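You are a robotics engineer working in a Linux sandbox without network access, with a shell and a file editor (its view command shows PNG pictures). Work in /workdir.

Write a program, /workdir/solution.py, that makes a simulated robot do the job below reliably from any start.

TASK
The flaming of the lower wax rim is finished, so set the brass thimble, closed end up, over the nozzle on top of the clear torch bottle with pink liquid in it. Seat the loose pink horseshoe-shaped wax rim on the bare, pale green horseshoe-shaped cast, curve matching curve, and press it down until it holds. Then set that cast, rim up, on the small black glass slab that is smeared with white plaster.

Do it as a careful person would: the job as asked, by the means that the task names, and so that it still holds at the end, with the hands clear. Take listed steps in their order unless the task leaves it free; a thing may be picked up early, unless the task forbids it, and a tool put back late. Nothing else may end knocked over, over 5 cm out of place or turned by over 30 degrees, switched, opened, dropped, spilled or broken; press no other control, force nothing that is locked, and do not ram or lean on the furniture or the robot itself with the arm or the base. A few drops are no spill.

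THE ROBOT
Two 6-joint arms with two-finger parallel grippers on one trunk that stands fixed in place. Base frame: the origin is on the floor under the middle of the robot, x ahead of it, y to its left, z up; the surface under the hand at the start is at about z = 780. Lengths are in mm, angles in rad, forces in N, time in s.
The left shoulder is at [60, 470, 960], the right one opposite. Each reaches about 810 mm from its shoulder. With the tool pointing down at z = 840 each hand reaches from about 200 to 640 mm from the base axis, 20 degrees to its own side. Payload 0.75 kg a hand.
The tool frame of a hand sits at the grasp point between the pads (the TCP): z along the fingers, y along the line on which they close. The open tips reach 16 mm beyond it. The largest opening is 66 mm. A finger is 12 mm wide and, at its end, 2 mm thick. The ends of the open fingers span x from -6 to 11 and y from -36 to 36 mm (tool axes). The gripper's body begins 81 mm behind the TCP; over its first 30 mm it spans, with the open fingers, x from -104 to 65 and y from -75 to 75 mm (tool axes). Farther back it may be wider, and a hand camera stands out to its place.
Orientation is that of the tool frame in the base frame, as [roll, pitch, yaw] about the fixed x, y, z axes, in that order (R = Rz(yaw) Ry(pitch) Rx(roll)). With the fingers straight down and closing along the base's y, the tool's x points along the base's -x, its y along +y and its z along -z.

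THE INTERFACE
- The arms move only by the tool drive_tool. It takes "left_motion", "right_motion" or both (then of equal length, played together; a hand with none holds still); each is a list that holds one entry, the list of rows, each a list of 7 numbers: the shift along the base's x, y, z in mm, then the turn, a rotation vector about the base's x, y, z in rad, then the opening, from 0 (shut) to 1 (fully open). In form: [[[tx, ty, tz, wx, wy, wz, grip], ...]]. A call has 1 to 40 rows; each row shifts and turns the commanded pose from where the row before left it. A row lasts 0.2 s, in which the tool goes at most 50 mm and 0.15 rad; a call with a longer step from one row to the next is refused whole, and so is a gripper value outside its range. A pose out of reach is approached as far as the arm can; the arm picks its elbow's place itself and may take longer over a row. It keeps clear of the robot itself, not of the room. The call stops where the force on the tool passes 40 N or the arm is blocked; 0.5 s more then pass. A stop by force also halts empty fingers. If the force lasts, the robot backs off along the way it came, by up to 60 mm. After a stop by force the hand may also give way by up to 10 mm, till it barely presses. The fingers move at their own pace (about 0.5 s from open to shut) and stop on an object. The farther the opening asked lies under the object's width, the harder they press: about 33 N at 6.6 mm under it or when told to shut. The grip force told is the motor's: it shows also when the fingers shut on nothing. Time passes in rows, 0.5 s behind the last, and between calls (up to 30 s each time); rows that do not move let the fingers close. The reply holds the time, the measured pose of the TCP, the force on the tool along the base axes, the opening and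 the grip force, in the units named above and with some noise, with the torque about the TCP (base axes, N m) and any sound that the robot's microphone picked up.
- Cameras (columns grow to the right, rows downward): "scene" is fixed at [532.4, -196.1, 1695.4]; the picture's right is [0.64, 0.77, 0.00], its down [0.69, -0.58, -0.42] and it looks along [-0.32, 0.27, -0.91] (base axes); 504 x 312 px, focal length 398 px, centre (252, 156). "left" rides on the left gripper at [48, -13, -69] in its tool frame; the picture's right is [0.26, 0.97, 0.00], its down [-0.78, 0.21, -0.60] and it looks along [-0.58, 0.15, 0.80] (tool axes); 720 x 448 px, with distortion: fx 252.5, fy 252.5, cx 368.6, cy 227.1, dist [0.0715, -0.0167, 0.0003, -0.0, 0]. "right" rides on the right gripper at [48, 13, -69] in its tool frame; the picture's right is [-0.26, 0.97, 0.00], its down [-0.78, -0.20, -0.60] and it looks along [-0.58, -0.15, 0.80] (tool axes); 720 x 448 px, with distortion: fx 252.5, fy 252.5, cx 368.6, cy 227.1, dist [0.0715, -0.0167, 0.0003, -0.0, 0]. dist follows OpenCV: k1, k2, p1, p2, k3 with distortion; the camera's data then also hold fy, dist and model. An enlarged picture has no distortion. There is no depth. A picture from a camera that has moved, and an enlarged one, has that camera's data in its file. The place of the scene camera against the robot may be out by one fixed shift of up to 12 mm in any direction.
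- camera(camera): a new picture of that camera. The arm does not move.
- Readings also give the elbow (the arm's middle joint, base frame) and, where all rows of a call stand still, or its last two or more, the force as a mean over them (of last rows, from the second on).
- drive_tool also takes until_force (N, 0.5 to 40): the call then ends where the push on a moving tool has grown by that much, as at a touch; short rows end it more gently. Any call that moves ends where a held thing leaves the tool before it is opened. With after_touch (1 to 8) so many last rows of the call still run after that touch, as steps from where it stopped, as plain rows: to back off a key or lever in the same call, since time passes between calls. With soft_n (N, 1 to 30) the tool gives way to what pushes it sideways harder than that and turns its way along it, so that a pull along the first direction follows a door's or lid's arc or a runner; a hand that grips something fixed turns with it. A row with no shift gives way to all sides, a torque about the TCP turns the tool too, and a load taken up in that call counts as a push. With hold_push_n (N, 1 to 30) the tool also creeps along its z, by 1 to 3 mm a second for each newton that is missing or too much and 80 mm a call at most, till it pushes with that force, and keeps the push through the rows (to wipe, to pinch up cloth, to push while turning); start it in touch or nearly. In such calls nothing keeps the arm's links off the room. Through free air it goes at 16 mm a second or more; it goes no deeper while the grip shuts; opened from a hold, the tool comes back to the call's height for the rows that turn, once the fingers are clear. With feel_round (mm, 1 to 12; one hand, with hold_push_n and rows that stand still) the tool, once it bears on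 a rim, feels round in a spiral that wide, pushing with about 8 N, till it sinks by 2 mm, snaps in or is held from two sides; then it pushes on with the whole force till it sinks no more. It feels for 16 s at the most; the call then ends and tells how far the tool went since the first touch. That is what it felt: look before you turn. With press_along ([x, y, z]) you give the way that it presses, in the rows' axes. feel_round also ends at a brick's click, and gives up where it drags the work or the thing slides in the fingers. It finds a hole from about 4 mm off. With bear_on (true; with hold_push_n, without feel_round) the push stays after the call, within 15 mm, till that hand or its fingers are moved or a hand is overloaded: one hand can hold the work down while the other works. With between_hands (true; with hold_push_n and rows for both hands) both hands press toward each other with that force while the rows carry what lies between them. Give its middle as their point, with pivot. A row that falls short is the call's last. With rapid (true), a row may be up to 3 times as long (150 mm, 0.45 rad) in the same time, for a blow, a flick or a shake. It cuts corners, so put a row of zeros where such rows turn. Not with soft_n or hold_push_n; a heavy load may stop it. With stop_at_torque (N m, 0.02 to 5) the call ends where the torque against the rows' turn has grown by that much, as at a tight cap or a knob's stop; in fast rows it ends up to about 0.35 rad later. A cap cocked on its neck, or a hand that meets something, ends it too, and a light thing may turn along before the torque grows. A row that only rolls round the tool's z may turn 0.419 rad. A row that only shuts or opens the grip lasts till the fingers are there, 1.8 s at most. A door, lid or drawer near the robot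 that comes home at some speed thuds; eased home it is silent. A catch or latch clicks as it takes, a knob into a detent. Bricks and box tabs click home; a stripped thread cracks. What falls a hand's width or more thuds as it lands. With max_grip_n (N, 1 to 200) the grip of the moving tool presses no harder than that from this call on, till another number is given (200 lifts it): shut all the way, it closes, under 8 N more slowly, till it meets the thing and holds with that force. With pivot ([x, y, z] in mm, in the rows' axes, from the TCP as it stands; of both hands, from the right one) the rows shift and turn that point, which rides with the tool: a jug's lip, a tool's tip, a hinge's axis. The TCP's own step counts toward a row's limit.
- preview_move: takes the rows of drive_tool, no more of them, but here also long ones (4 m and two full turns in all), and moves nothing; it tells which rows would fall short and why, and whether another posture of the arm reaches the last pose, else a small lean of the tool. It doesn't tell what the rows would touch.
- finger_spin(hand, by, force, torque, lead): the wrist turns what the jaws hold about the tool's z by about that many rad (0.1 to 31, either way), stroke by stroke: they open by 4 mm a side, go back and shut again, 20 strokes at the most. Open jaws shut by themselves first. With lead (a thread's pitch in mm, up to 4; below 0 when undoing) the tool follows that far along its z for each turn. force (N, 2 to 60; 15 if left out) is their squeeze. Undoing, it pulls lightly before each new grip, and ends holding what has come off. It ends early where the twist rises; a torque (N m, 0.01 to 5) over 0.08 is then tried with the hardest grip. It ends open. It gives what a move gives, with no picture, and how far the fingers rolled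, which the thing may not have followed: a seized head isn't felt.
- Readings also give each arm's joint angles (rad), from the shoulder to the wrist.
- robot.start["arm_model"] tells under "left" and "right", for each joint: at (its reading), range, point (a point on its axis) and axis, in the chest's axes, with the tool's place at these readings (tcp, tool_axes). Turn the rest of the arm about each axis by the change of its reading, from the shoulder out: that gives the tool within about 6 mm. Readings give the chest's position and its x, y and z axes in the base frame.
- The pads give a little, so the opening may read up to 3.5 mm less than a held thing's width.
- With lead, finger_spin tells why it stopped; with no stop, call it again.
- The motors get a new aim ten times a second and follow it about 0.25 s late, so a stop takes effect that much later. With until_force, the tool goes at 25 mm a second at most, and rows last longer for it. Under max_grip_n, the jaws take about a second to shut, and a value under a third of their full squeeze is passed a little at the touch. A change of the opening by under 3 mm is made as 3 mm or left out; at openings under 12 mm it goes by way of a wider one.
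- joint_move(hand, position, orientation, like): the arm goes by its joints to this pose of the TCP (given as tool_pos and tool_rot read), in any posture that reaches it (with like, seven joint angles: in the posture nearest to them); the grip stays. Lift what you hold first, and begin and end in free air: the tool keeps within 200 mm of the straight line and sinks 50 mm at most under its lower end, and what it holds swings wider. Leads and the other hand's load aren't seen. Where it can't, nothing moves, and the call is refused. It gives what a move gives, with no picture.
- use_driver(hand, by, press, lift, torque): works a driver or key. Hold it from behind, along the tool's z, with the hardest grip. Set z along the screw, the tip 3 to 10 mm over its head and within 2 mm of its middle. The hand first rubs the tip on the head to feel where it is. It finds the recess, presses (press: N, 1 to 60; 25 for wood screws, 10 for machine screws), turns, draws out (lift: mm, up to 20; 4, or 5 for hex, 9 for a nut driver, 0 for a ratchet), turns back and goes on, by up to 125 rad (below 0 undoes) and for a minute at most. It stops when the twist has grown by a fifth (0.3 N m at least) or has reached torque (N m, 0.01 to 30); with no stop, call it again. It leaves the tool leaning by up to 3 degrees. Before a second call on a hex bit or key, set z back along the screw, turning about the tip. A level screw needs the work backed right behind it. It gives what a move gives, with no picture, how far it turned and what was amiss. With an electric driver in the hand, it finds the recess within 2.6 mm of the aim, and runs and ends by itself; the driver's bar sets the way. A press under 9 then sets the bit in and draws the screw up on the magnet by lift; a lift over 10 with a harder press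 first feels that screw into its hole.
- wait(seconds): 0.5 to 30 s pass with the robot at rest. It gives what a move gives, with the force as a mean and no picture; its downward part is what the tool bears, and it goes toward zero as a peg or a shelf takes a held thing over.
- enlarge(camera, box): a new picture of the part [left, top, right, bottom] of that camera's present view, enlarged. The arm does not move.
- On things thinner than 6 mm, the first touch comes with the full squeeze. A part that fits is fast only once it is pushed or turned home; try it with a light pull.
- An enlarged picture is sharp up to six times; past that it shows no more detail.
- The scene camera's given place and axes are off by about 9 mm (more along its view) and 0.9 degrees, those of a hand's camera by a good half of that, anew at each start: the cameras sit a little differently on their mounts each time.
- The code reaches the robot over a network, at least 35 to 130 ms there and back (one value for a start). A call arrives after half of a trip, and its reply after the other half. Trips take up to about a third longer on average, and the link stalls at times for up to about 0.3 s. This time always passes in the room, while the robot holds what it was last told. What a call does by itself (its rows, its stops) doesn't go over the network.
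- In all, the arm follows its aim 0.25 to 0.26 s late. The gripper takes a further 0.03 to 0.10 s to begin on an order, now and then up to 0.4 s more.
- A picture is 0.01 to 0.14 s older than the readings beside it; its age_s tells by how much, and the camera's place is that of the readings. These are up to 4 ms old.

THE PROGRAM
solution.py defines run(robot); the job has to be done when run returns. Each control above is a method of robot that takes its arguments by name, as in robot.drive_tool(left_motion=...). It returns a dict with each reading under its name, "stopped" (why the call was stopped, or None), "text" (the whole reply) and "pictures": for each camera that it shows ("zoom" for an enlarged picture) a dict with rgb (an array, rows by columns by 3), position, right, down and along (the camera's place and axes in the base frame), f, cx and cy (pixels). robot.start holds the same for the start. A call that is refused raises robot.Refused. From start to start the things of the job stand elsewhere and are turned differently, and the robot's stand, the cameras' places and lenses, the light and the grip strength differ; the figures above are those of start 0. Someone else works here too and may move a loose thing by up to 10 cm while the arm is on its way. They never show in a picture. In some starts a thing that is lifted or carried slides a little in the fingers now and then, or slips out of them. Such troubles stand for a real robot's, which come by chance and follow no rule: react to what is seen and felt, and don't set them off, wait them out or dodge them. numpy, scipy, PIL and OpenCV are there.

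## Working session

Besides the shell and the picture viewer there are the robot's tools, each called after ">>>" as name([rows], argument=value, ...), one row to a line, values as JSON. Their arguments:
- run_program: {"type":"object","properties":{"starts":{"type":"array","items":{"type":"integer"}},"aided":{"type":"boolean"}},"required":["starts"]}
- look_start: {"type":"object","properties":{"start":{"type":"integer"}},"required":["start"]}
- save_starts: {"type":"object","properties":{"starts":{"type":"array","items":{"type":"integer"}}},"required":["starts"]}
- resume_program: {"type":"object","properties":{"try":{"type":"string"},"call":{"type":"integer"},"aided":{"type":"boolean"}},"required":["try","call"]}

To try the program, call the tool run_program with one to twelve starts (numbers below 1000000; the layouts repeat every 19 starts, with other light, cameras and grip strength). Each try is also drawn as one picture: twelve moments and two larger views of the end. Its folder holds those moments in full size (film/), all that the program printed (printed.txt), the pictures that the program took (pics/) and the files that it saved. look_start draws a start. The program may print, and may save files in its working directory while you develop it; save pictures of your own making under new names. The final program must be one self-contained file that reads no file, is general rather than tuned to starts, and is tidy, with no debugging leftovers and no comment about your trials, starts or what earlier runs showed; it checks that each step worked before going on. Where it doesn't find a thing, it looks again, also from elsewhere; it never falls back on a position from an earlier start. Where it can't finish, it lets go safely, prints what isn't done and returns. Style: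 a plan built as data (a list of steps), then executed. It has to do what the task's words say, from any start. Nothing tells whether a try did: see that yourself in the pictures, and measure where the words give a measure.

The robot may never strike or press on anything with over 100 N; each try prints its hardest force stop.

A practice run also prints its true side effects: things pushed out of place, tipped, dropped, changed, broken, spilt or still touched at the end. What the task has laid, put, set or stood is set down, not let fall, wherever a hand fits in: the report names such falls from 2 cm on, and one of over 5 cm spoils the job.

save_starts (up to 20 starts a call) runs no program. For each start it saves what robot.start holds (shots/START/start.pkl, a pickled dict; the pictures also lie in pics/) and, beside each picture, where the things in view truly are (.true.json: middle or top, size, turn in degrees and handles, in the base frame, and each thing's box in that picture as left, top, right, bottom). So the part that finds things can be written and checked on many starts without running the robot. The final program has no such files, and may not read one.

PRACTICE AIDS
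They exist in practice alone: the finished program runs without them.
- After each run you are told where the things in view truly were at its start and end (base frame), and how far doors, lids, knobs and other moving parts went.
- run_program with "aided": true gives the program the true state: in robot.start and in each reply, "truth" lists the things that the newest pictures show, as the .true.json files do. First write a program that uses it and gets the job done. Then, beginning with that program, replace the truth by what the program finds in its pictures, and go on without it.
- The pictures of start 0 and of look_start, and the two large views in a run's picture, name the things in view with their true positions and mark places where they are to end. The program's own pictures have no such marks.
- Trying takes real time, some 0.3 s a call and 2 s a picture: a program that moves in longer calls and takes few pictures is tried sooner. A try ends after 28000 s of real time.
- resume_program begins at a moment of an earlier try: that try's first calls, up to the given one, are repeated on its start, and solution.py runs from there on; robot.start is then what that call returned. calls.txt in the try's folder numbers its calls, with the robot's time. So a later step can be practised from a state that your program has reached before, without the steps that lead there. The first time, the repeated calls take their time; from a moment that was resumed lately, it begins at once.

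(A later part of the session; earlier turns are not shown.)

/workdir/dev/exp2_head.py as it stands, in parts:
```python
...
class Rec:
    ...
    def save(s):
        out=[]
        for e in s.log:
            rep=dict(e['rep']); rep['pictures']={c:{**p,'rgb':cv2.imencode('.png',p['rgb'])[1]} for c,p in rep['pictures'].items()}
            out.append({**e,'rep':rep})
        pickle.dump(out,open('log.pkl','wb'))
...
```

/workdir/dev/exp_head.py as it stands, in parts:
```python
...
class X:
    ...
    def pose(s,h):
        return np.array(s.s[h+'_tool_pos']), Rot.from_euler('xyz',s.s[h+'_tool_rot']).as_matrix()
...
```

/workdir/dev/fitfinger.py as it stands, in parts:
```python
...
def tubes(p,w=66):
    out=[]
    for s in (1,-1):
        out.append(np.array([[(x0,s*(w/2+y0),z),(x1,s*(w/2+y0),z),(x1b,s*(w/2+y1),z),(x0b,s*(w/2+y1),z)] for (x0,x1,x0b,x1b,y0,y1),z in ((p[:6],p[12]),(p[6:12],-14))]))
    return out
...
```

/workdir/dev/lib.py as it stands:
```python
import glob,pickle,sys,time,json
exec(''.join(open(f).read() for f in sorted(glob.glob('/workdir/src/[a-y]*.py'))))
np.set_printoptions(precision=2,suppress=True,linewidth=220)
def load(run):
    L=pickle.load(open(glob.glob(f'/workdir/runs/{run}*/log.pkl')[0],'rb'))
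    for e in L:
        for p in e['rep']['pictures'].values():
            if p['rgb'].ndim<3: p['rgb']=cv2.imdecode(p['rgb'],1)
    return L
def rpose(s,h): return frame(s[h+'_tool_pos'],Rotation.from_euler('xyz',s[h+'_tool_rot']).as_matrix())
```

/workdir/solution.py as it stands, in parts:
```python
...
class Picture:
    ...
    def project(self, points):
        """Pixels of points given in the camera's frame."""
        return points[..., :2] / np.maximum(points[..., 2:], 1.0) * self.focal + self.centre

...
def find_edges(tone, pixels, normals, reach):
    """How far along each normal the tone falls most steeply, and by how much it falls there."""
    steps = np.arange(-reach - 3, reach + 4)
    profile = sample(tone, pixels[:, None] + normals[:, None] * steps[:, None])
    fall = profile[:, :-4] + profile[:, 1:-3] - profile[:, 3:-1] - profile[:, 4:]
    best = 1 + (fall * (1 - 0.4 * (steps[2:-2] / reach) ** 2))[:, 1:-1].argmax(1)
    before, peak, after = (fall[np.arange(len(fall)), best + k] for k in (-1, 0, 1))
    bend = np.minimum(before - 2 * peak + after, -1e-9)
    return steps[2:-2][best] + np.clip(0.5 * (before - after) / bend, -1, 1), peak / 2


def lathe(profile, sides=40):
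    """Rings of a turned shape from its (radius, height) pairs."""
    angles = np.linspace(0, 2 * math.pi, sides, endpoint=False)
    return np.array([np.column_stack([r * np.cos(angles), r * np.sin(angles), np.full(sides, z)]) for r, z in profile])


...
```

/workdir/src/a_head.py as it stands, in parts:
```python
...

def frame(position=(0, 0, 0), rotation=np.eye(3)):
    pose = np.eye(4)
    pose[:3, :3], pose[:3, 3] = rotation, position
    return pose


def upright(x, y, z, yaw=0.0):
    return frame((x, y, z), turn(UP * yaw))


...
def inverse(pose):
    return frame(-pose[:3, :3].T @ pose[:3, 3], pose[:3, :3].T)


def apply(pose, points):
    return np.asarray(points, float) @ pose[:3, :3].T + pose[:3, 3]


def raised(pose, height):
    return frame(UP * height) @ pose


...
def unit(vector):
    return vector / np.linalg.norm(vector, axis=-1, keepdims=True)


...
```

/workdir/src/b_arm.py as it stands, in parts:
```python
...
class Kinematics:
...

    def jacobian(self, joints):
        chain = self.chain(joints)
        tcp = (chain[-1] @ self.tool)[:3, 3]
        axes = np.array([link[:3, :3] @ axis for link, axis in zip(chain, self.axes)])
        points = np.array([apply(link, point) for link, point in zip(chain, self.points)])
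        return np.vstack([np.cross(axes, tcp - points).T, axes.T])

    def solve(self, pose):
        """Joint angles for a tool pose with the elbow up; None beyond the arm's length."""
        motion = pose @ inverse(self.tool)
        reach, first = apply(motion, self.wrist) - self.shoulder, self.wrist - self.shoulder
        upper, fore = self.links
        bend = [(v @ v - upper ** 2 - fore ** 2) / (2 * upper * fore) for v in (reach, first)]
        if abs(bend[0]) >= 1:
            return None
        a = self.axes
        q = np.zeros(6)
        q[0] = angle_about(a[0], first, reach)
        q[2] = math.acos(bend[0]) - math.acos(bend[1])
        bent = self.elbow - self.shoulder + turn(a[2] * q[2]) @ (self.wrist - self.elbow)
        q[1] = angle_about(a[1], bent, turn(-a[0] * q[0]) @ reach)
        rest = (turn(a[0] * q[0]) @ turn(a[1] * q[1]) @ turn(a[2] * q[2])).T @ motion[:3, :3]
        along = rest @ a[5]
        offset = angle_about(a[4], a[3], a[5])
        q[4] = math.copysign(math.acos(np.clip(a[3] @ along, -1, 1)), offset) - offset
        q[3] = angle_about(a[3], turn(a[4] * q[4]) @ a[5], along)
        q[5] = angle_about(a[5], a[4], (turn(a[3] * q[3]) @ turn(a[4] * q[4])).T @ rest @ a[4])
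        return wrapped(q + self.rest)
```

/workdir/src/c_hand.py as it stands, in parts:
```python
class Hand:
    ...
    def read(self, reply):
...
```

>>> run_program(starts=[1,3,4,7,8,12,14,16], aided=true)

```text
start 1: the program ran to its end; ended at 76 s after 48 calls; force stops 0; side effects: none; picture: runs/008_start1/film.png
truly, at the start (base frame, mm): tall snuffing thimble middle [406.0, -63.0, 797.0], turned 179.0 degrees; torch head middle [523.0, 46.0, 916.0], turned 26.0 degrees; lower jaw cast middle [321.0, 214.0, 791.0], turned 102.0 degrees; mixing slab middle [527.0, 168.0, 782.0], turned -154.0 degrees; lower wax rim middle [394.0, 70.0, 790.0], turned -90.0 degrees; alcohol torch middle [523.0, 46.0, 843.0], turned 26.0 degrees; plaster lump middle [507.0, 130.0, 789.0], turned -151.0 degrees; hot rim plate middle [620.0, -84.0, 789.0], turned -87.0 degrees
truly, at the end (base frame, mm): tall snuffing thimble middle [405.0, -63.0, 797.0], turned 179.0 degrees; torch head middle [523.0, 46.0, 916.0], turned 26.0 degrees; lower jaw cast middle [407.0, 200.0, 791.0], turned 105.0 degrees; mixing slab middle [527.0, 168.0, 782.0], turned -154.0 degrees; lower wax rim middle [394.0, 70.0, 790.0], turned -90.0 degrees; plaster lump middle [507.0, 130.0, 789.0], turned -151.0 degrees
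truly, parts that move: top drawer slides from 0 (shut) to 320 (open) mm: 0 at the start, 0 to 0 on the way, 0 at the end; curing box door turns from 0 (shut) to 115 (open) degrees: 0 at the start, 0 to 0 on the way, 0 at the end; tooth box lid turns from 0 (shut) to 170 (open) degrees: -0 at the start, -0 to -0 on the way, -0 at the end; tooth box lid turns from 0 (shut) to 170 (open) degrees: -0 at the start, -0 to -0 on the way, -0 at the end; dial turns from 0 (shut) to 355 (open) degrees: 0 at the start, 0 to 0 on the way, 0 at the end; tooth box lid turns from 0 (shut) to 170 (open) degrees: -0 at the start, -0 to -0 on the way, -0 at the end; tooth box lid turns from 0 (shut) to 170 (open) degrees: -0 at the start, -0 to -0 on the way, -0 at the end; pliers handle turns from 0 (shut) to -22 (open) degrees: 0 at the start, 0 to 0 on the way, 0 at the end

start 3: the program ran to its end; ended at 58 s after 44 calls; force stops 1, the hardest at 40 N; side effects: none; picture: runs/008_start3/film.png
truly, at the start (base frame, mm): tall snuffing thimble middle [314.0, -157.0, 797.0], turned -54.0 degrees; torch head middle [441.0, -11.0, 916.0], turned 86.0 degrees; lower jaw cast middle [347.0, 173.0, 791.0], turned -15.0 degrees; mixing slab middle [490.0, 117.0, 782.0], turned -38.0 degrees; lower wax rim middle [344.0, 20.0, 790.0], turned -90.0 degrees; alcohol torch middle [441.0, -11.0, 843.0], turned 86.0 degrees; plaster lump middle [532.0, 115.0, 789.0], turned -35.0 degrees; hot rim plate middle [570.0, -134.0, 789.0], turned -87.0 degrees
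truly, at the end (base frame, mm): tall snuffing thimble middle [314.0, -157.0, 797.0], turned -54.0 degrees; torch head middle [441.0, -11.0, 916.0], turned 86.0 degrees; lower jaw cast middle [347.0, 173.0, 791.0], turned -15.0 degrees; mixing slab middle [490.0, 117.0, 782.0], turned -38.0 degrees; alcohol torch middle [441.0, -11.0, 843.0], turned 86.0 degrees; lower wax rim middle [344.0, 20.0, 790.0], turned -90.0 degrees; hot rim plate middle [570.0, -134.0, 789.0], turned -87.0 degrees; plaster lump middle [532.0, 115.0, 789.0], turned -35.0 degrees; blue work cloth middle [739.0, -50.0, 786.0], its own corners [[640.0, 13.0, 783.0], [635.0, -134.0, 786.0], [818.0, -150.0, 781.0], [819.0, 8.0, 785.0]], 95% lying open; kitchen timer middle [785.0, 85.0, 1065.0], turned -90.0 degrees; tooth box lid middle [757.0, 79.0, 793.0], turned to -0.0 degrees (shut 0.0, open 170.0); dial middle [785.0, 85.0, 1096.0], turned to 0.0 degrees (shut 0.0, open 355.0); tooth box middle [757.0, 79.0, 785.0], turned -164.0 degrees; tooth box lid middle [774.0, 109.0, 825.0], turned to -0.0 degrees (shut 0.0, open 170.0); tooth box middle [774.0, 109.0, 817.0], turned -163.0 degrees; tooth box lid middle [770.0, 110.0, 809.0], turned to -0.0 degrees (shut 0.0, open 170.0)
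truly, parts that move: curing box door turns from 0 (shut) to 115 (open) degrees: 0 at the start, 0 to 0 on the way, 0 at the end; dial turns from 0 (shut) to 355 (open) degrees: 0 at the start, 0 to 0 on the way, 0 at the end; tooth box lid turns from 0 (shut) to 170 (open) degrees: -0 at the start, -0 to -0 on the way, -0 at the end; tooth box lid turns from 0 (shut) to 170 (open) degrees: -0 at the start, -0 to -0 on the way, -0 at the end; tooth box lid turns from 0 (shut) to 170 (open) degrees: -0 at the start, -0 to -0 on the way, -0 at the end; tooth box lid turns from 0 (shut) to 170 (open) degrees: -0 at the start, -0 to -0 on the way, -0 at the end
no way
no way
STOP stopped in row 15 (left hand): the force on the tool passed its limit at 40 N (the readings are from after the stop) (hand on the other arm); the commanded pose is now the measured one

start 4: the program ran to its end; ended at 76 s after 48 calls; force stops 0; side effects: none; picture: runs/008_start4/film.png
truly, at the start (base frame, mm): tall snuffing thimble middle [381.0, -140.0, 797.0], turned 137.0 degrees; torch head middle [442.0, -58.0, 916.0], turned 113.0 degrees; lower jaw cast middle [359.0, 186.0, 791.0], turned -112.0 degrees; mixing slab middle [509.0, 83.0, 782.0], turned 101.0 degrees; alcohol torch middle [442.0, -58.0, 843.0], turned 113.0 degrees; lower wax rim middle [344.0, 20.0, 790.0], turned -90.0 degrees; plaster lump middle [478.0, 112.0, 789.0], turned 104.0 degrees; hot rim plate middle [570.0, -134.0, 789.0], turned -87.0 degrees
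truly, at the end (base frame, mm): tall snuffing thimble middle [381.0, -140.0, 797.0], turned 137.0 degrees; torch head middle [442.0, -58.0, 916.0], turned 113.0 degrees; lower jaw cast middle [359.0, 186.0, 791.0], turned -112.0 degrees; mixing slab middle [509.0, 83.0, 782.0], turned 101.0 degrees; alcohol torch middle [442.0, -58.0, 843.0], turned 113.0 degrees; sponge middle [555.0, -350.0, 796.0]; lower wax rim middle [344.0, 20.0, 790.0], turned -90.0 degrees; plaster lump middle [478.0, 112.0, 789.0], turned 104.0 degrees
truly, parts that move: curing box door turns from 0 (shut) to 115 (open) degrees: 0 at the start, 0 to 0 on the way, 0 at the end; start button slides from 0 (shut) to 3 (open) mm: -0 at the start, -0 to -0 on the way, -0 at the end; tooth box lid turns from 0 (shut) to 170 (open) degrees: -0 at the start, -0 to -0 on the way, -0 at the end; tooth box lid turns from 0 (shut) to 170 (open) degrees: -0 at the start, -0 to -0 on the way, -0 at the end; tooth box lid turns from 0 (shut) to 170 (open) degrees: -0 at the start, -0 to -0 on the way, -0 at the end; tooth box lid turns from 0 (shut) to 170 (open) degrees: -0 at the start, -0 to -0 on the way, -0 at the end; dial turns from 0 (shut) to 355 (open) degrees: 0 at the start, 0 to 0 on the way, 0 at the end; pliers handle turns from 0 (shut) to -22 (open) degrees: 0 at the start, 0 to 0 on the way, 0 at the end

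start 7: the program ran to its end; ended at 56 s after 48 calls; force stops 0; side effects: none; picture: runs/008_start7/film.png
truly, at the start (base frame, mm): tall snuffing thimble middle [319.0, -154.0, 797.0], turned -77.0 degrees; torch head middle [406.0, -32.0, 916.0], turned -10.0 degrees; lower jaw cast middle [404.0, 286.0, 791.0], turned 50.0 degrees; mixing slab middle [518.0, 140.0, 782.0], turned 68.0 degrees; alcohol torch middle [406.0, -32.0, 843.0], turned -10.0 degrees; lower wax rim middle [394.0, 70.0, 790.0], turned -90.0 degrees; plaster lump middle [507.0, 181.0, 789.0], turned 71.0 degrees; hot rim plate middle [620.0, -84.0, 789.0], turned -87.0 degrees
truly, at the end (base frame, mm): tall snuffing thimble middle [365.0, -215.0, 797.0], turned -72.0 degrees; torch head middle [406.0, -32.0, 916.0], turned -10.0 degrees; lower jaw cast middle [404.0, 286.0, 791.0], turned 50.0 degrees; mixing slab middle [518.0, 140.0, 782.0], turned 68.0 degrees; lower wax rim middle [394.0, 70.0, 790.0], turned -90.0 degrees; alcohol torch middle [406.0, -32.0, 843.0], turned -10.0 degrees; plaster lump middle [507.0, 181.0, 789.0], turned 71.0 degrees
truly, parts that move: curing box door turns from 0 (shut) to 115 (open) degrees: 0 at the start, 0 to 0 on the way, 0 at the end; start button slides from 0 (shut) to 3 (open) mm: -0 at the start, -0 to -0 on the way, -0 at the end; tooth box lid turns from 0 (shut) to 170 (open) degrees: -0 at the start, -0 to -0 on the way, -0 at the end; tooth box lid turns from 0 (shut) to 170 (open) degrees: -0 at the start, -0 to -0 on the way, -0 at the end; tooth box lid turns from 0 (shut) to 170 (open) degrees: -0 at the start, -0 to -0 on the way, -0 at the end; pliers handle turns from 0 (shut) to -22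 (open) degrees: 0 at the start, 0 to 0 on the way, 0 at the end; tooth box lid turns from 0 (shut) to 170 (open) degrees: -0 at the start, -0 to -0 on the way, -0 at the end

start 8: the program ran to its end; ended at 42 s after 36 calls; force stops 0; side effects: none; picture: runs/008_start8/film.png
truly, at the start (base frame, mm): tall snuffing thimble middle [340.0, -263.0, 797.0], turned 153.0 degrees; torch head middle [406.0, -211.0, 916.0], turned 79.0 degrees; lower jaw cast middle [302.0, 124.0, 791.0], turned 140.0 degrees; mixing slab middle [496.0, 133.0, 782.0], turned -96.0 degrees; alcohol torch middle [406.0, -211.0, 843.0], turned 79.0 degrees; lower wax rim middle [344.0, -30.0, 790.0], turned -90.0 degrees; hot rim plate middle [570.0, -184.0, 789.0], turned -87.0 degrees; plaster lump middle [518.0, 96.0, 789.0], turned -93.0 degrees; sponge middle [555.0, -400.0, 796.0]
truly, at the end (base frame, mm): tall snuffing thimble middle [340.0, -263.0, 797.0], turned 153.0 degrees; torch head middle [406.0, -211.0, 916.0], turned 79.0 degrees; lower jaw cast middle [302.0, 124.0, 791.0], turned 140.0 degrees; mixing slab middle [496.0, 133.0, 782.0], turned -96.0 degrees; alcohol torch middle [406.0, -211.0, 843.0], turned 79.0 degrees; sponge middle [555.0, -400.0, 796.0]; lower wax rim middle [344.0, -30.0, 790.0], turned -90.0 degrees; hot rim plate middle [570.0, -184.0, 789.0], turned -87.0 degrees
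truly, parts that move: curing box door turns from 0 (shut) to 115 (open) degrees: 0 at the start, 0 to 0 on the way, 0 at the end; start button slides from 0 (shut) to 3 (open) mm: -0 at the start, -0 to -0 on the way, -0 at the end; kitchen scale tare button slides from 0 (shut) to 2 (open) mm: -0 at the start, -0 to -0 on the way, -0 at the end; tooth box lid turns from 0 (shut) to 170 (open) degrees: -0 at the start, -0 to -0 on the way, -0 at the end; pliers handle turns from 0 (shut) to -22 (open) degrees: 0 at the start, 0 to 0 on the way, 0 at the end; tooth box lid turns from 0 (shut) to 170 (open) degrees: -0 at the start, -0 to -0 on the way, -0 at the end; tooth box lid turns from 0 (shut) to 170 (open) degrees: -0 at the start, -0 to -0 on the way, -0 at the end
no way
no way
no way
no way

start 12: the program ran to its end; ended at 66 s after 48 calls; force stops 0; side effects: none; picture: runs/008_start12/film.png
truly, at the start (base frame, mm): tall snuffing thimble middle [260.0, -71.0, 797.0], turned 81.0 degrees; torch head middle [392.0, -57.0, 916.0], turned 95.0 degrees; lower jaw cast middle [443.0, 250.0, 791.0], turned 152.0 degrees; mixing slab middle [463.0, 56.0, 782.0], turned -5.0 degrees; alcohol torch middle [392.0, -57.0, 843.0], turned 95.0 degrees; lower wax rim middle [344.0, 20.0, 790.0], turned -90.0 degrees; plaster lump middle [499.0, 78.0, 789.0], turned -2.0 degrees; hot rim plate middle [570.0, -134.0, 789.0], turned -87.0 degrees
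truly, at the end (base frame, mm): tall snuffing thimble middle [260.0, -71.0, 797.0], turned 81.0 degrees; torch head middle [392.0, -57.0, 916.0], turned 95.0 degrees; lower jaw cast middle [443.0, 250.0, 791.0], turned 152.0 degrees; mixing slab middle [463.0, 56.0, 782.0], turned -5.0 degrees; alcohol torch middle [392.0, -57.0, 843.0], turned 95.0 degrees; sponge middle [555.0, -350.0, 796.0]; lower wax rim middle [344.0, 20.0, 790.0], turned -90.0 degrees
truly, parts that move: top drawer slides from 0 (shut) to 320 (open) mm: 0 at the start, 0 to 0 on the way, 0 at the end; tooth box lid turns from 0 (shut) to 170 (open) degrees: -0 at the start, -0 to -0 on the way, -0 at the end; curing box door turns from 0 (shut) to 115 (open) degrees: 0 at the start, 0 to 0 on the way, 0 at the end; tooth box lid turns from 0 (shut) to 170 (open) degrees: -0 at the start, -0 to -0 on the way, -0 at the end; tooth box lid turns from 0 (shut) to 170 (open) degrees: -0 at the start, -0 to -0 on the way, -0 at the end; pliers handle turns from 0 (shut) to -22 (open) degrees: 0 at the start, 0 to 0 on the way, 0 at the end; tooth box lid turns from 0 (shut) to 170 (open) degrees: -0 at the start, -0 to -0 on the way, -0 at the end; tooth box lid turns from 0 (shut) to 170 (open) degrees: -0 at the start, -0 to -0 on the way, -0 at the end

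start 14: the program ran to its end; ended at 69 s after 48 calls; force stops 0; side effects: none; picture: runs/008_start14/film.png
truly, at the start (base frame, mm): tall snuffing thimble middle [470.0, -19.0, 797.0], turned 86.0 degrees; torch head middle [444.0, -166.0, 916.0], turned -126.0 degrees; lower jaw cast middle [409.0, 276.0, 791.0], turned -53.0 degrees; mixing slab middle [500.0, 129.0, 782.0], turned 172.0 degrees; alcohol torch middle [444.0, -166.0, 843.0], turned -126.0 degrees; lower wax rim middle [394.0, 20.0, 790.0], turned -90.0 degrees; plaster lump middle [463.0, 109.0, 789.0], turned 175.0 degrees; hot rim plate middle [620.0, -134.0, 789.0], turned -87.0 degrees
truly, at the end (base frame, mm): tall snuffing thimble middle [470.0, -19.0, 797.0], turned 86.0 degrees; torch head middle [444.0, -166.0, 916.0], turned -126.0 degrees; lower jaw cast middle [409.0, 276.0, 791.0], turned -53.0 degrees; mixing slab middle [500.0, 129.0, 782.0], turned 172.0 degrees; alcohol torch middle [444.0, -166.0, 843.0], turned -126.0 degrees; plaster lump middle [463.0, 109.0, 789.0], turned 175.0 degrees; lower wax rim middle [394.0, 20.0, 790.0], turned -90.0 degrees
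truly, parts that move: tooth box lid turns from 0 (shut) to 170 (open) degrees: -0 at the start, -0 to -0 on the way, -0 at the end; tooth box lid turns from 0 (shut) to 170 (open) degrees: -0 at the start, -0 to -0 on the way, -0 at the end; tooth box lid turns from 0 (shut) to 170 (open) degrees: -0 at the start, -0 to -0 on the way, -0 at the end; tooth box lid turns from 0 (shut) to 170 (open) degrees: -0 at the start, -0 to -0 on the way, -0 at the end; curing box door turns from 0 (shut) to 115 (open) degrees: 0 at the start, 0 to 0 on the way, 0 at the end; start button slides from 0 (shut) to 3 (open) mm: -0 at the start, -0 to -0 on the way, -0 at the end; top drawer slides from 0 (shut) to 320 (open) mm: 0 at the start, 0 to 0 on the way, 0 at the end; tooth box lid turns from 0 (shut) to 170 (open) degrees: -0 at the start, -0 to -0 on the way, -0 at the end

start 16: the program ran to its end; ended at 71 s after 45 calls; force stops 0; side effects: none; picture: runs/008_start16/film.png
truly, at the start (base frame, mm): tall snuffing thimble middle [451.0, -207.0, 797.0], turned -119.0 degrees; torch head middle [480.0, -110.0, 916.0], turned 72.0 degrees; lower jaw cast middle [285.0, 114.0, 791.0], turned -67.0 degrees; mixing slab middle [498.0, 76.0, 782.0], turned 24.0 degrees; alcohol torch middle [480.0, -110.0, 843.0], turned 72.0 degrees; lower wax rim middle [344.0, -30.0, 790.0], turned -90.0 degrees; plaster lump middle [519.0, 113.0, 789.0], turned 27.0 degrees; hot rim plate middle [570.0, -184.0, 789.0], turned -87.0 degrees; sponge middle [555.0, -400.0, 796.0]
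truly, at the end (base frame, mm): tall snuffing thimble middle [451.0, -207.0, 797.0], turned -119.0 degrees; torch head middle [480.0, -110.0, 916.0], turned 72.0 degrees; lower jaw cast middle [285.0, 114.0, 791.0], turned -67.0 degrees; mixing slab middle [498.0, 76.0, 782.0], turned 24.0 degrees; alcohol torch middle [480.0, -110.0, 843.0], turned 72.0 degrees; lower wax rim middle [344.0, -30.0, 790.0], turned -90.0 degrees; sponge middle [555.0, -400.0, 796.0]
truly, parts that move: curing box door turns from 0 (shut) to 115 (open) degrees: 0 at the start, 0 to 0 on the way, 0 at the end; tooth box lid turns from 0 (shut) to 170 (open) degrees: -0 at the start, -0 to -0 on the way, -0 at the end; tooth box lid turns from 0 (shut) to 170 (open) degrees: -0 at the start, -0 to -0 on the way, -0 at the end; start button slides from 0 (shut) to 3 (open) mm: -0 at the start, -0 to -0 on the way, -0 at the end; tooth box lid turns from 0 (shut) to 170 (open) degrees: -0 at the start, -0 to -0 on the way, -0 at the end; tooth box lid turns from 0 (shut) to 170 (open) degrees: -0 at the start, -0 to -0 on the way, -0 at the end; dial turns from 0 (shut) to 355 (open) degrees: 0 at the start, 0 to 0 on the way, 0 at the end; tooth box lid turns from 0 (shut) to 170 (open) degrees: -0 at the start, -0 to -0 on the way, -0 at the end
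no way
```

```bash
cd /workdir/dev && cat >> lib.py <<'E'
def sheet(ims,cols,size,out='/workdir/dev/m.png'):
    o=[]
    for m in ims:
        m=np.clip(m,0,255).astype('u1'); m=m if m.ndim==3 else np.dstack([m]*3)
        s=min(size[0]/m.shape[1],size[1]/m.shape[0]); m=cv2.resize(m,(int(m.shape[1]*s),int(m.shape[0]*s)),interpolation=cv2.INTER_AREA)
        o.append(np.pad(m[...,::-1],((0,size[1]-m.shape[0]),(0,size[0]-m.shape[1]),(0,0))))
    while len(o)%cols: o.append(o[0]*0)
    cv2.imwrite(out,np.vstack([np.hstack(o[r:r+cols]) for r in range(0,len(o),cols)]))
STARTS=[1,3,4,7,8,12,14,16]
E
sed -i "s#glob.glob(f'/workdir/runs/{run}\*/log.pkl')\[0\]#(glob.glob(f'/workdir/runs/{run}/log.pkl') or glob.glob(f'/workdir/runs/{run}*/log.pkl'))[0]#" lib.py
cat > v2.py <<'E'
from lib import *
ims=[]
for s in STARTS:
    L=load(f'008_start{s}'); print(s,L[0]['rep']['left_tool_pos'],L[0]['rep']['right_tool_pos'])
    for tag,k in (('tall snuffing thimble',1),('alcohol torch',1),('lower wax rim',1),('lower jaw cast',1),('mixing slab',0),('mixing slab',1)):
        z=[e['rep']['pictures']['zoom']['rgb'] for e in L if e['f']=='enlarge' and e['tag']==tag]
        ims.append(z[min(k,len(z)-1)] if z else np.zeros((10,10,3)))
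sheet(ims,6,(300,190))
E
python3 v2.py
```

```text
1 [327.4, 260.9, 1106.3] [283.0, -63.7, 1060.8]
3 [313.4, 165.3, 1060.6] [269.9, -106.7, 1093.9]
4 [263.4, 122.5, 1085.8] [275.1, -92.0, 1084.2]
7 [297.8, 190.7, 1119.8] [284.0, -57.2, 1060.1]
8 [280.3, 75.7, 1060.6] [354.3, -221.9, 1062.3]
12 [346.6, 235.2, 1089.7] [268.1, -110.5, 1094.0]
14 [258.2, 131.8, 1111.2] [281.4, -68.4, 1060.2]
16 [279.6, 79.1, 1060.9] [327.6, -134.4, 1060.0]
```

View /workdir/dev/m.png

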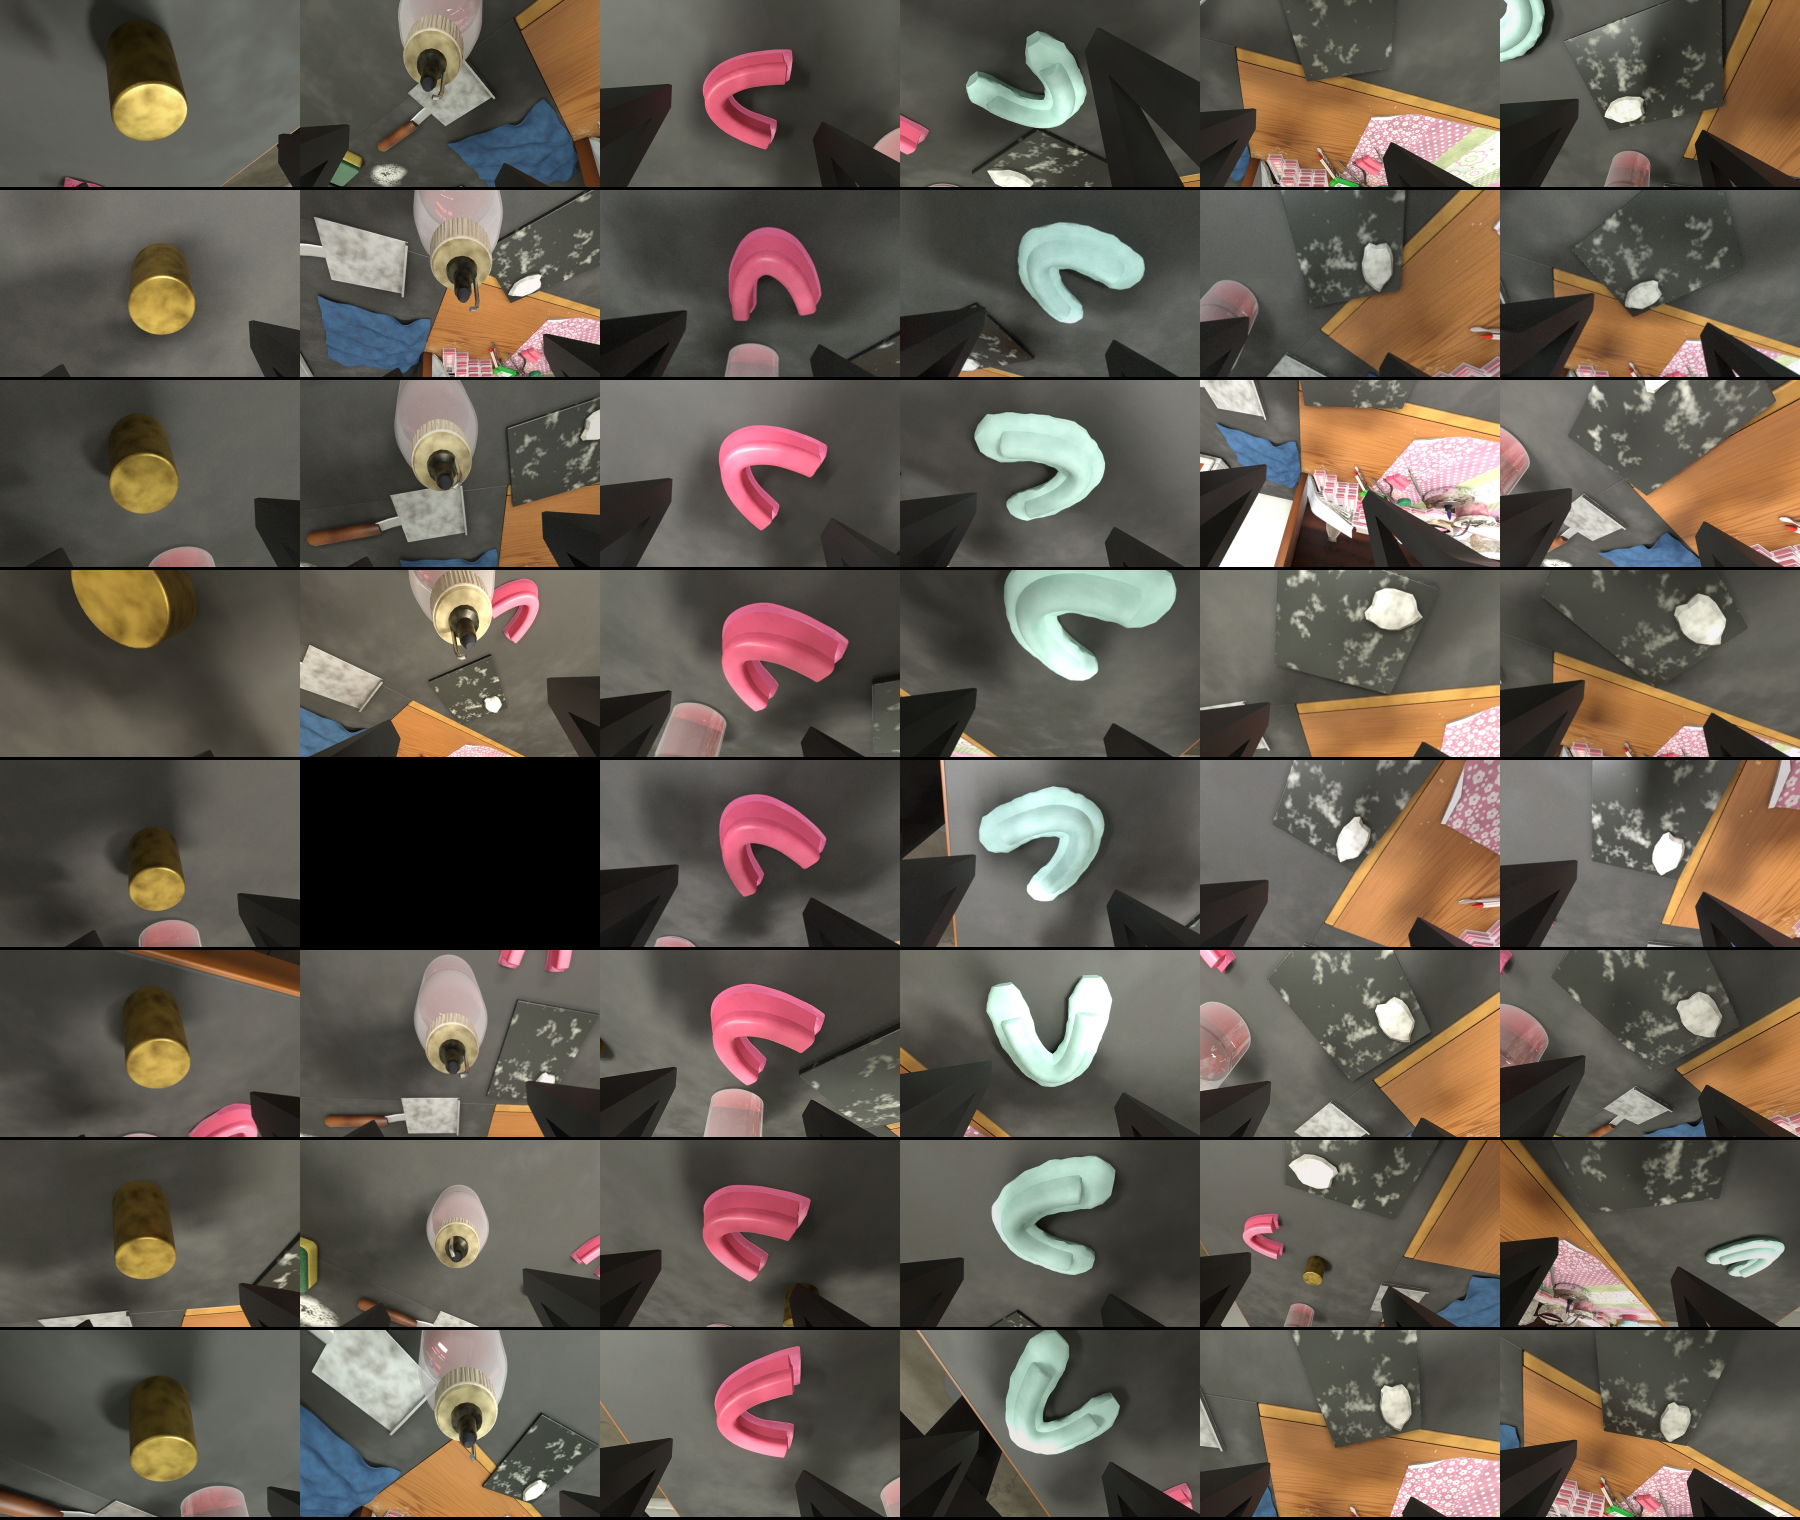

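```bash
cd /workdir && cp -r src dev/src_v1 && python3 - <<'E'
import re
s=open('src/a_head.py').read()
s=s.replace('''def raised(pose, height):''','''def twists(pose):
    """How small shifts and turns along a pose's own axes move everything that rides on it."""
    rotation = pose[:3, :3]
    return np.block([[rotation, np.cross(pose[:3, 3], rotation.T).T], [np.zeros((3, 3)), rotation]])


def raised(pose, height):''')
open('src/a_head.py','w').write(s)
s=open('src/b_arm.py').read()
a=s.index('    def jacobian'); b=s.index('    def solve')
s=s[:a]+'''    def twists(self, joints):
        """How each joint moves everything that rides on the tool."""
        chain = self.chain(joints)
        axes = np.array([link[:3, :3] @ axis for link, axis in zip(chain, self.axes)])
        points = np.array([apply(link, point) for link, point in zip(chain, self.points)])
        return np.vstack([np.cross(points, axes).T, axes.T])

'''+s[b:]
open('src/b_arm.py','w').write(s)
E
cat > src/d_vision.py <<'E'


# ------------------------------------------------------------------ pictures and outlines

def told_place(data):
    """The pose of a picture's camera as the robot tells it."""
    axes = Rotation.from_matrix(np.column_stack([data["right"], data["down"], data["along"]]))
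    return frame(data["position"], axes.as_matrix())


def sample(image, pixels, border=cv2.BORDER_REPLICATE):
    pixels = pixels.astype(np.float32)
    return cv2.remap(image, pixels[..., 0], pixels[..., 1], cv2.INTER_LINEAR, borderMode=border)


class Picture:
    """A picture, its colours held as logarithms of their ratio to the bench's grey."""

    def __init__(self, data, grey=np.ones(3)):
        rgb = cv2.GaussianBlur(data["rgb"].astype(np.float32), (0, 0), 0.8)
        self.colours = np.moveaxis(np.log((rgb + 8) / grey).astype(np.float32), 2, 0)
        self.size = np.array(rgb.shape[1::-1])
        self.focal = np.array([data["f"], data.get("fy", data["f"])])
        self.centre = np.array([data["cx"], data["cy"]]) - 0.5
        self.bulge = np.array(data.get("dist", (0, 0)))[:2]

    def project(self, points):
        """Pixels of points given in the camera's frame."""
        slopes = points[..., :2] / np.maximum(points[..., 2:], 5.0)
        square = np.minimum((slopes ** 2).sum(-1, keepdims=True), 3.5)
        return slopes * (1 + self.bulge[0] * square + self.bulge[1] * square ** 2) * self.focal + self.centre

    def blank(self):
        return np.zeros(self.size[::-1], np.uint8)

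    def shows(self, pixels, hidden):
        """Which of these pixels lie inside the picture and outside a mask."""
        return sample(1 - hidden, pixels[None], cv2.BORDER_CONSTANT)[0] > 0

    def chart(self, pose, reach, step):
        """Pixels of a square grid on the xy plane of a pose given in the camera's frame."""
        line = np.arange(-int(reach / step), int(reach / step) + 1) * step
        return self.project(apply(pose, np.stack(np.meshgrid(line, line, [0.0], indexing="ij"), -1)[:, :, 0]))


class Solid:
    """A body of convex pieces: the stretches between neighbouring rings of some tubes."""

    def __init__(self, *tubes):
        self.points = np.vstack([tube.reshape(-1, 3) for tube in tubes])
        self.pieces, first = [], 0
        for count, around, _ in (tube.shape for tube in tubes):
            self.pieces += [first + np.arange(k * around, (k + 2) * around) for k in range(count - 1)]
            first += count * around

    def cover(self, picture, pose, mask):
        """Marks what it covers in a mask and gives each piece's hull; the pose is in the camera's frame."""
        pixels = np.clip(picture.project(apply(pose, self.points)), -9000, 9000).astype(np.float32)
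        hulls = [piece[cv2.convexHull(pixels[piece], returnPoints=False)[:, 0]] for piece in self.pieces]
        for hull in hulls:
            cv2.fillConvexPoly(mask, np.round(pixels[hull] * 8).astype(np.int32), 1, shift=3)
        return hulls

    def outline(self, picture, pose, hidden):
        """Points on its visible outline, their outward normals in the picture and the length each stands for.

        What it covers is added to the mask of hidden pixels.
        """
        edges = np.vstack([np.column_stack([hull, np.roll(hull, -1)]) for hull in self.cover(picture, pose, hidden)])
        ends = picture.project(apply(pose, self.points))[edges]
        way = ends[:, 1] - ends[:, 0]
        lengths = np.linalg.norm(way, axis=1) * max(pose[2, 3], 20.0) / picture.focal[0]
        counts = np.clip(np.ceil(lengths / 1.5), 1, 60).astype(int)
        edge = np.repeat(np.arange(len(edges)), counts)
        share = ((np.arange(len(edge)) - (counts.cumsum() - counts)[edge] + 0.5) / counts[edge])[:, None]
        points = self.points[edges[edge, 0]] * (1 - share) + self.points[edges[edge, 1]] * share
        normals = unit(way[edge, ::-1] * [1, -1] + 1e-9)
        pixels = picture.project(apply(pose, points))
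        seen = picture.shows(pixels + 2.5 * normals, hidden) & ((pixels > 3) & (pixels < picture.size - 4)).all(1)
        self.last = (edges[edge][seen], share[seen])
        return points[seen], normals[seen], (lengths / counts)[edge][seen]


def find_edges(tone, pixels, normals, reach):
    """How far along each normal the tone falls most steeply, and by how much it falls there."""
    steps = np.arange(-reach - 3, reach + 4)
    profile = sample(tone, pixels[:, None] + normals[:, None] * steps[:, None])
    fall = profile[:, :-4] + profile[:, 1:-3] - profile[:, 3:-1] - profile[:, 4:]
    best = 1 + (fall * (1 - 0.4 * (steps[2:-2] / reach) ** 2))[:, 1:-1].argmax(1)
    before, peak, after = (fall[np.arange(len(fall)), best + k] for k in (-1, 0, 1))
    bend = np.minimum(before - 2 * peak + after, -1e-9)
    return steps[2:-2][best] + np.clip(0.5 * (before - after) / bend, -1, 1), peak / 2


def lathe(profile, sides=32):
    """Rings of a turned shape from its (radius, height) pairs."""
    angles = np.linspace(0, 2 * math.pi, sides, endpoint=False)
    return np.array([np.column_stack([r * np.cos(angles), r * np.sin(angles), np.full(sides, z)]) for r, z in profile])
E
cat > dev/v3.py <<'E'
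from lib import *
# scene-camera zooms rectified on the slab plane, with truth
ims=[]
for s in STARTS:
    L=load(f'008_start{s}')
    T={t['name']:t for t in L[0]['rep']['truth']}
    e=[e for e in L if e['f']=='enlarge' and e['tag']=='scene'][1]; d=e['rep']['pictures']['zoom']; p=Picture(d)
    t=T['mixing slab']; P=upright(*t['centre'][:2],785,math.radians(t['yaw']))
    ims.append(sample(d['rgb'],p.chart(inverse(told_place(d))@P,100,.5)))
    print(d.keys(), d['f'])
sheet(ims,4,(401,401))
E
cd dev && python3 v3.py
```

```text
dict_keys(['position', 'right', 'down', 'along', 'f', 'cx', 'cy', 'age_s', 'rgb']) 738.8
dict_keys(['position', 'right', 'down', 'along', 'f', 'cx', 'cy', 'age_s', 'rgb']) 997.9
dict_keys(['position', 'right', 'down', 'along', 'f', 'cx', 'cy', 'age_s', 'rgb']) 852.7
dict_keys(['position', 'right', 'down', 'along', 'f', 'cx', 'cy', 'age_s', 'rgb']) 752.5
dict_keys(['position', 'right', 'down', 'along', 'f', 'cx', 'cy', 'age_s', 'rgb']) 948.4
dict_keys(['position', 'right', 'down', 'along', 'f', 'cx', 'cy', 'age_s', 'rgb']) 717.9
dict_keys(['position', 'right', 'down', 'along', 'f', 'cx', 'cy', 'age_s', 'rgb']) 698.4
dict_keys(['position', 'right', 'down', 'along', 'f', 'cx', 'cy', 'age_s', 'rgb']) 757.4
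```

View /workdir/dev/m.png

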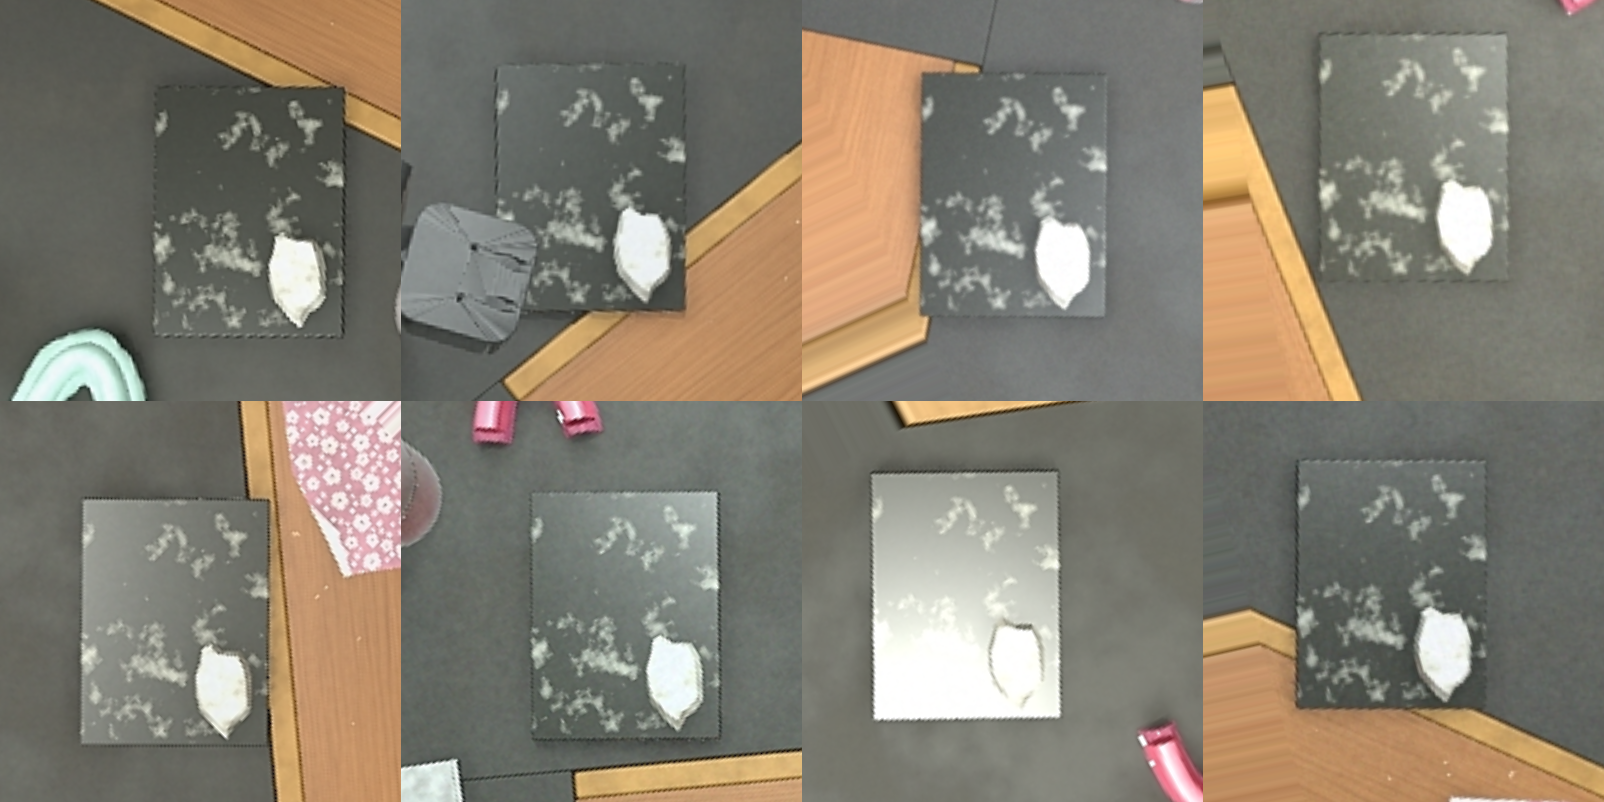

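```bash
cd /workdir/dev && cat > v4.py <<'E'
from lib import *
ims=[]
for s in (1,4,7,8,12,16):
    L=load(f'008_start{s}')
    T={t['name']:t for t in L[0]['rep']['truth']}
    e=[e for e in L if e['f']=='enlarge' and e['tag']=='scene'][1]; d=e['rep']['pictures']['zoom']; p=Picture(d)
    t=T['mixing slab']; P=upright(*t['centre'][:2],785,math.radians(t['yaw']))
    ims.append(sample(d['rgb'],p.chart(inverse(told_place(d))@P,100,.5)).astype('f4').min(2))
# rectangle of the second picture, by hand: columns 120..304, rows 72..317
M=np.array([[184/190,0,212-200*184/190],[0,245/250,194.5-200*245/250]],'f4')
ref=cv2.warpAffine(ims[1],M,(401,401),flags=cv2.WARP_INVERSE_MAP|cv2.INTER_LINEAR)
mask=np.zeros((401,401),'u1'); mask[78:322,108:292]=1
hp=lambda m: m-cv2.GaussianBlur(m,(0,0),20)
out=[]
for m in ims:
    r=cv2.matchTemplate(hp(m),hp(ref)[80:320,110:290],cv2.TM_CCOEFF_NORMED); _,_,_,l=cv2.minMaxLoc(r)
    W=np.array([[1,0,l[0]-110],[0,1,l[1]-80]],'f4')
    _,W=cv2.findTransformECC(hp(ref),hp(m),W,cv2.MOTION_AFFINE,(3,100,1e-5),None,3) if 0 else (0,W)
    a=cv2.warpAffine(m,W,(401,401),flags=cv2.WARP_INVERSE_MAP|cv2.INTER_LINEAR)
    W=np.eye(2,3,dtype='f4'); _,W=cv2.findTransformECC(hp(ref),hp(a),W,cv2.MOTION_AFFINE,(3,100,1e-5),mask,3)
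    out.append(cv2.warpAffine(a,W,(401,401),flags=cv2.WARP_INVERSE_MAP|cv2.INTER_LINEAR))
avg=np.median(out,0); np.save('slab.npy',avg)
im=cv2.cvtColor(cv2.resize(avg[60:341,90:311],None,fx=4,fy=4,interpolation=cv2.INTER_CUBIC).clip(0,255).astype('u1'),cv2.COLOR_GRAY2BGR)
for v in range(-60,61,10):
    r=int((140+2*v+.5)*4); cv2.line(im,(0,r),(884,r),(0,120,255),1); cv2.putText(im,str(v),(2,r-2),0,.5,(0,255,255))
    c=int((110+2*v+.5)*4); cv2.line(im,(c,0),(c,1124),(0,120,255),1); cv2.putText(im,str(v),(c+2,14),0,.5,(0,255,255))
cv2.imwrite('m.png',im)
E
python3 v4.py
```

```text
(no output)
```

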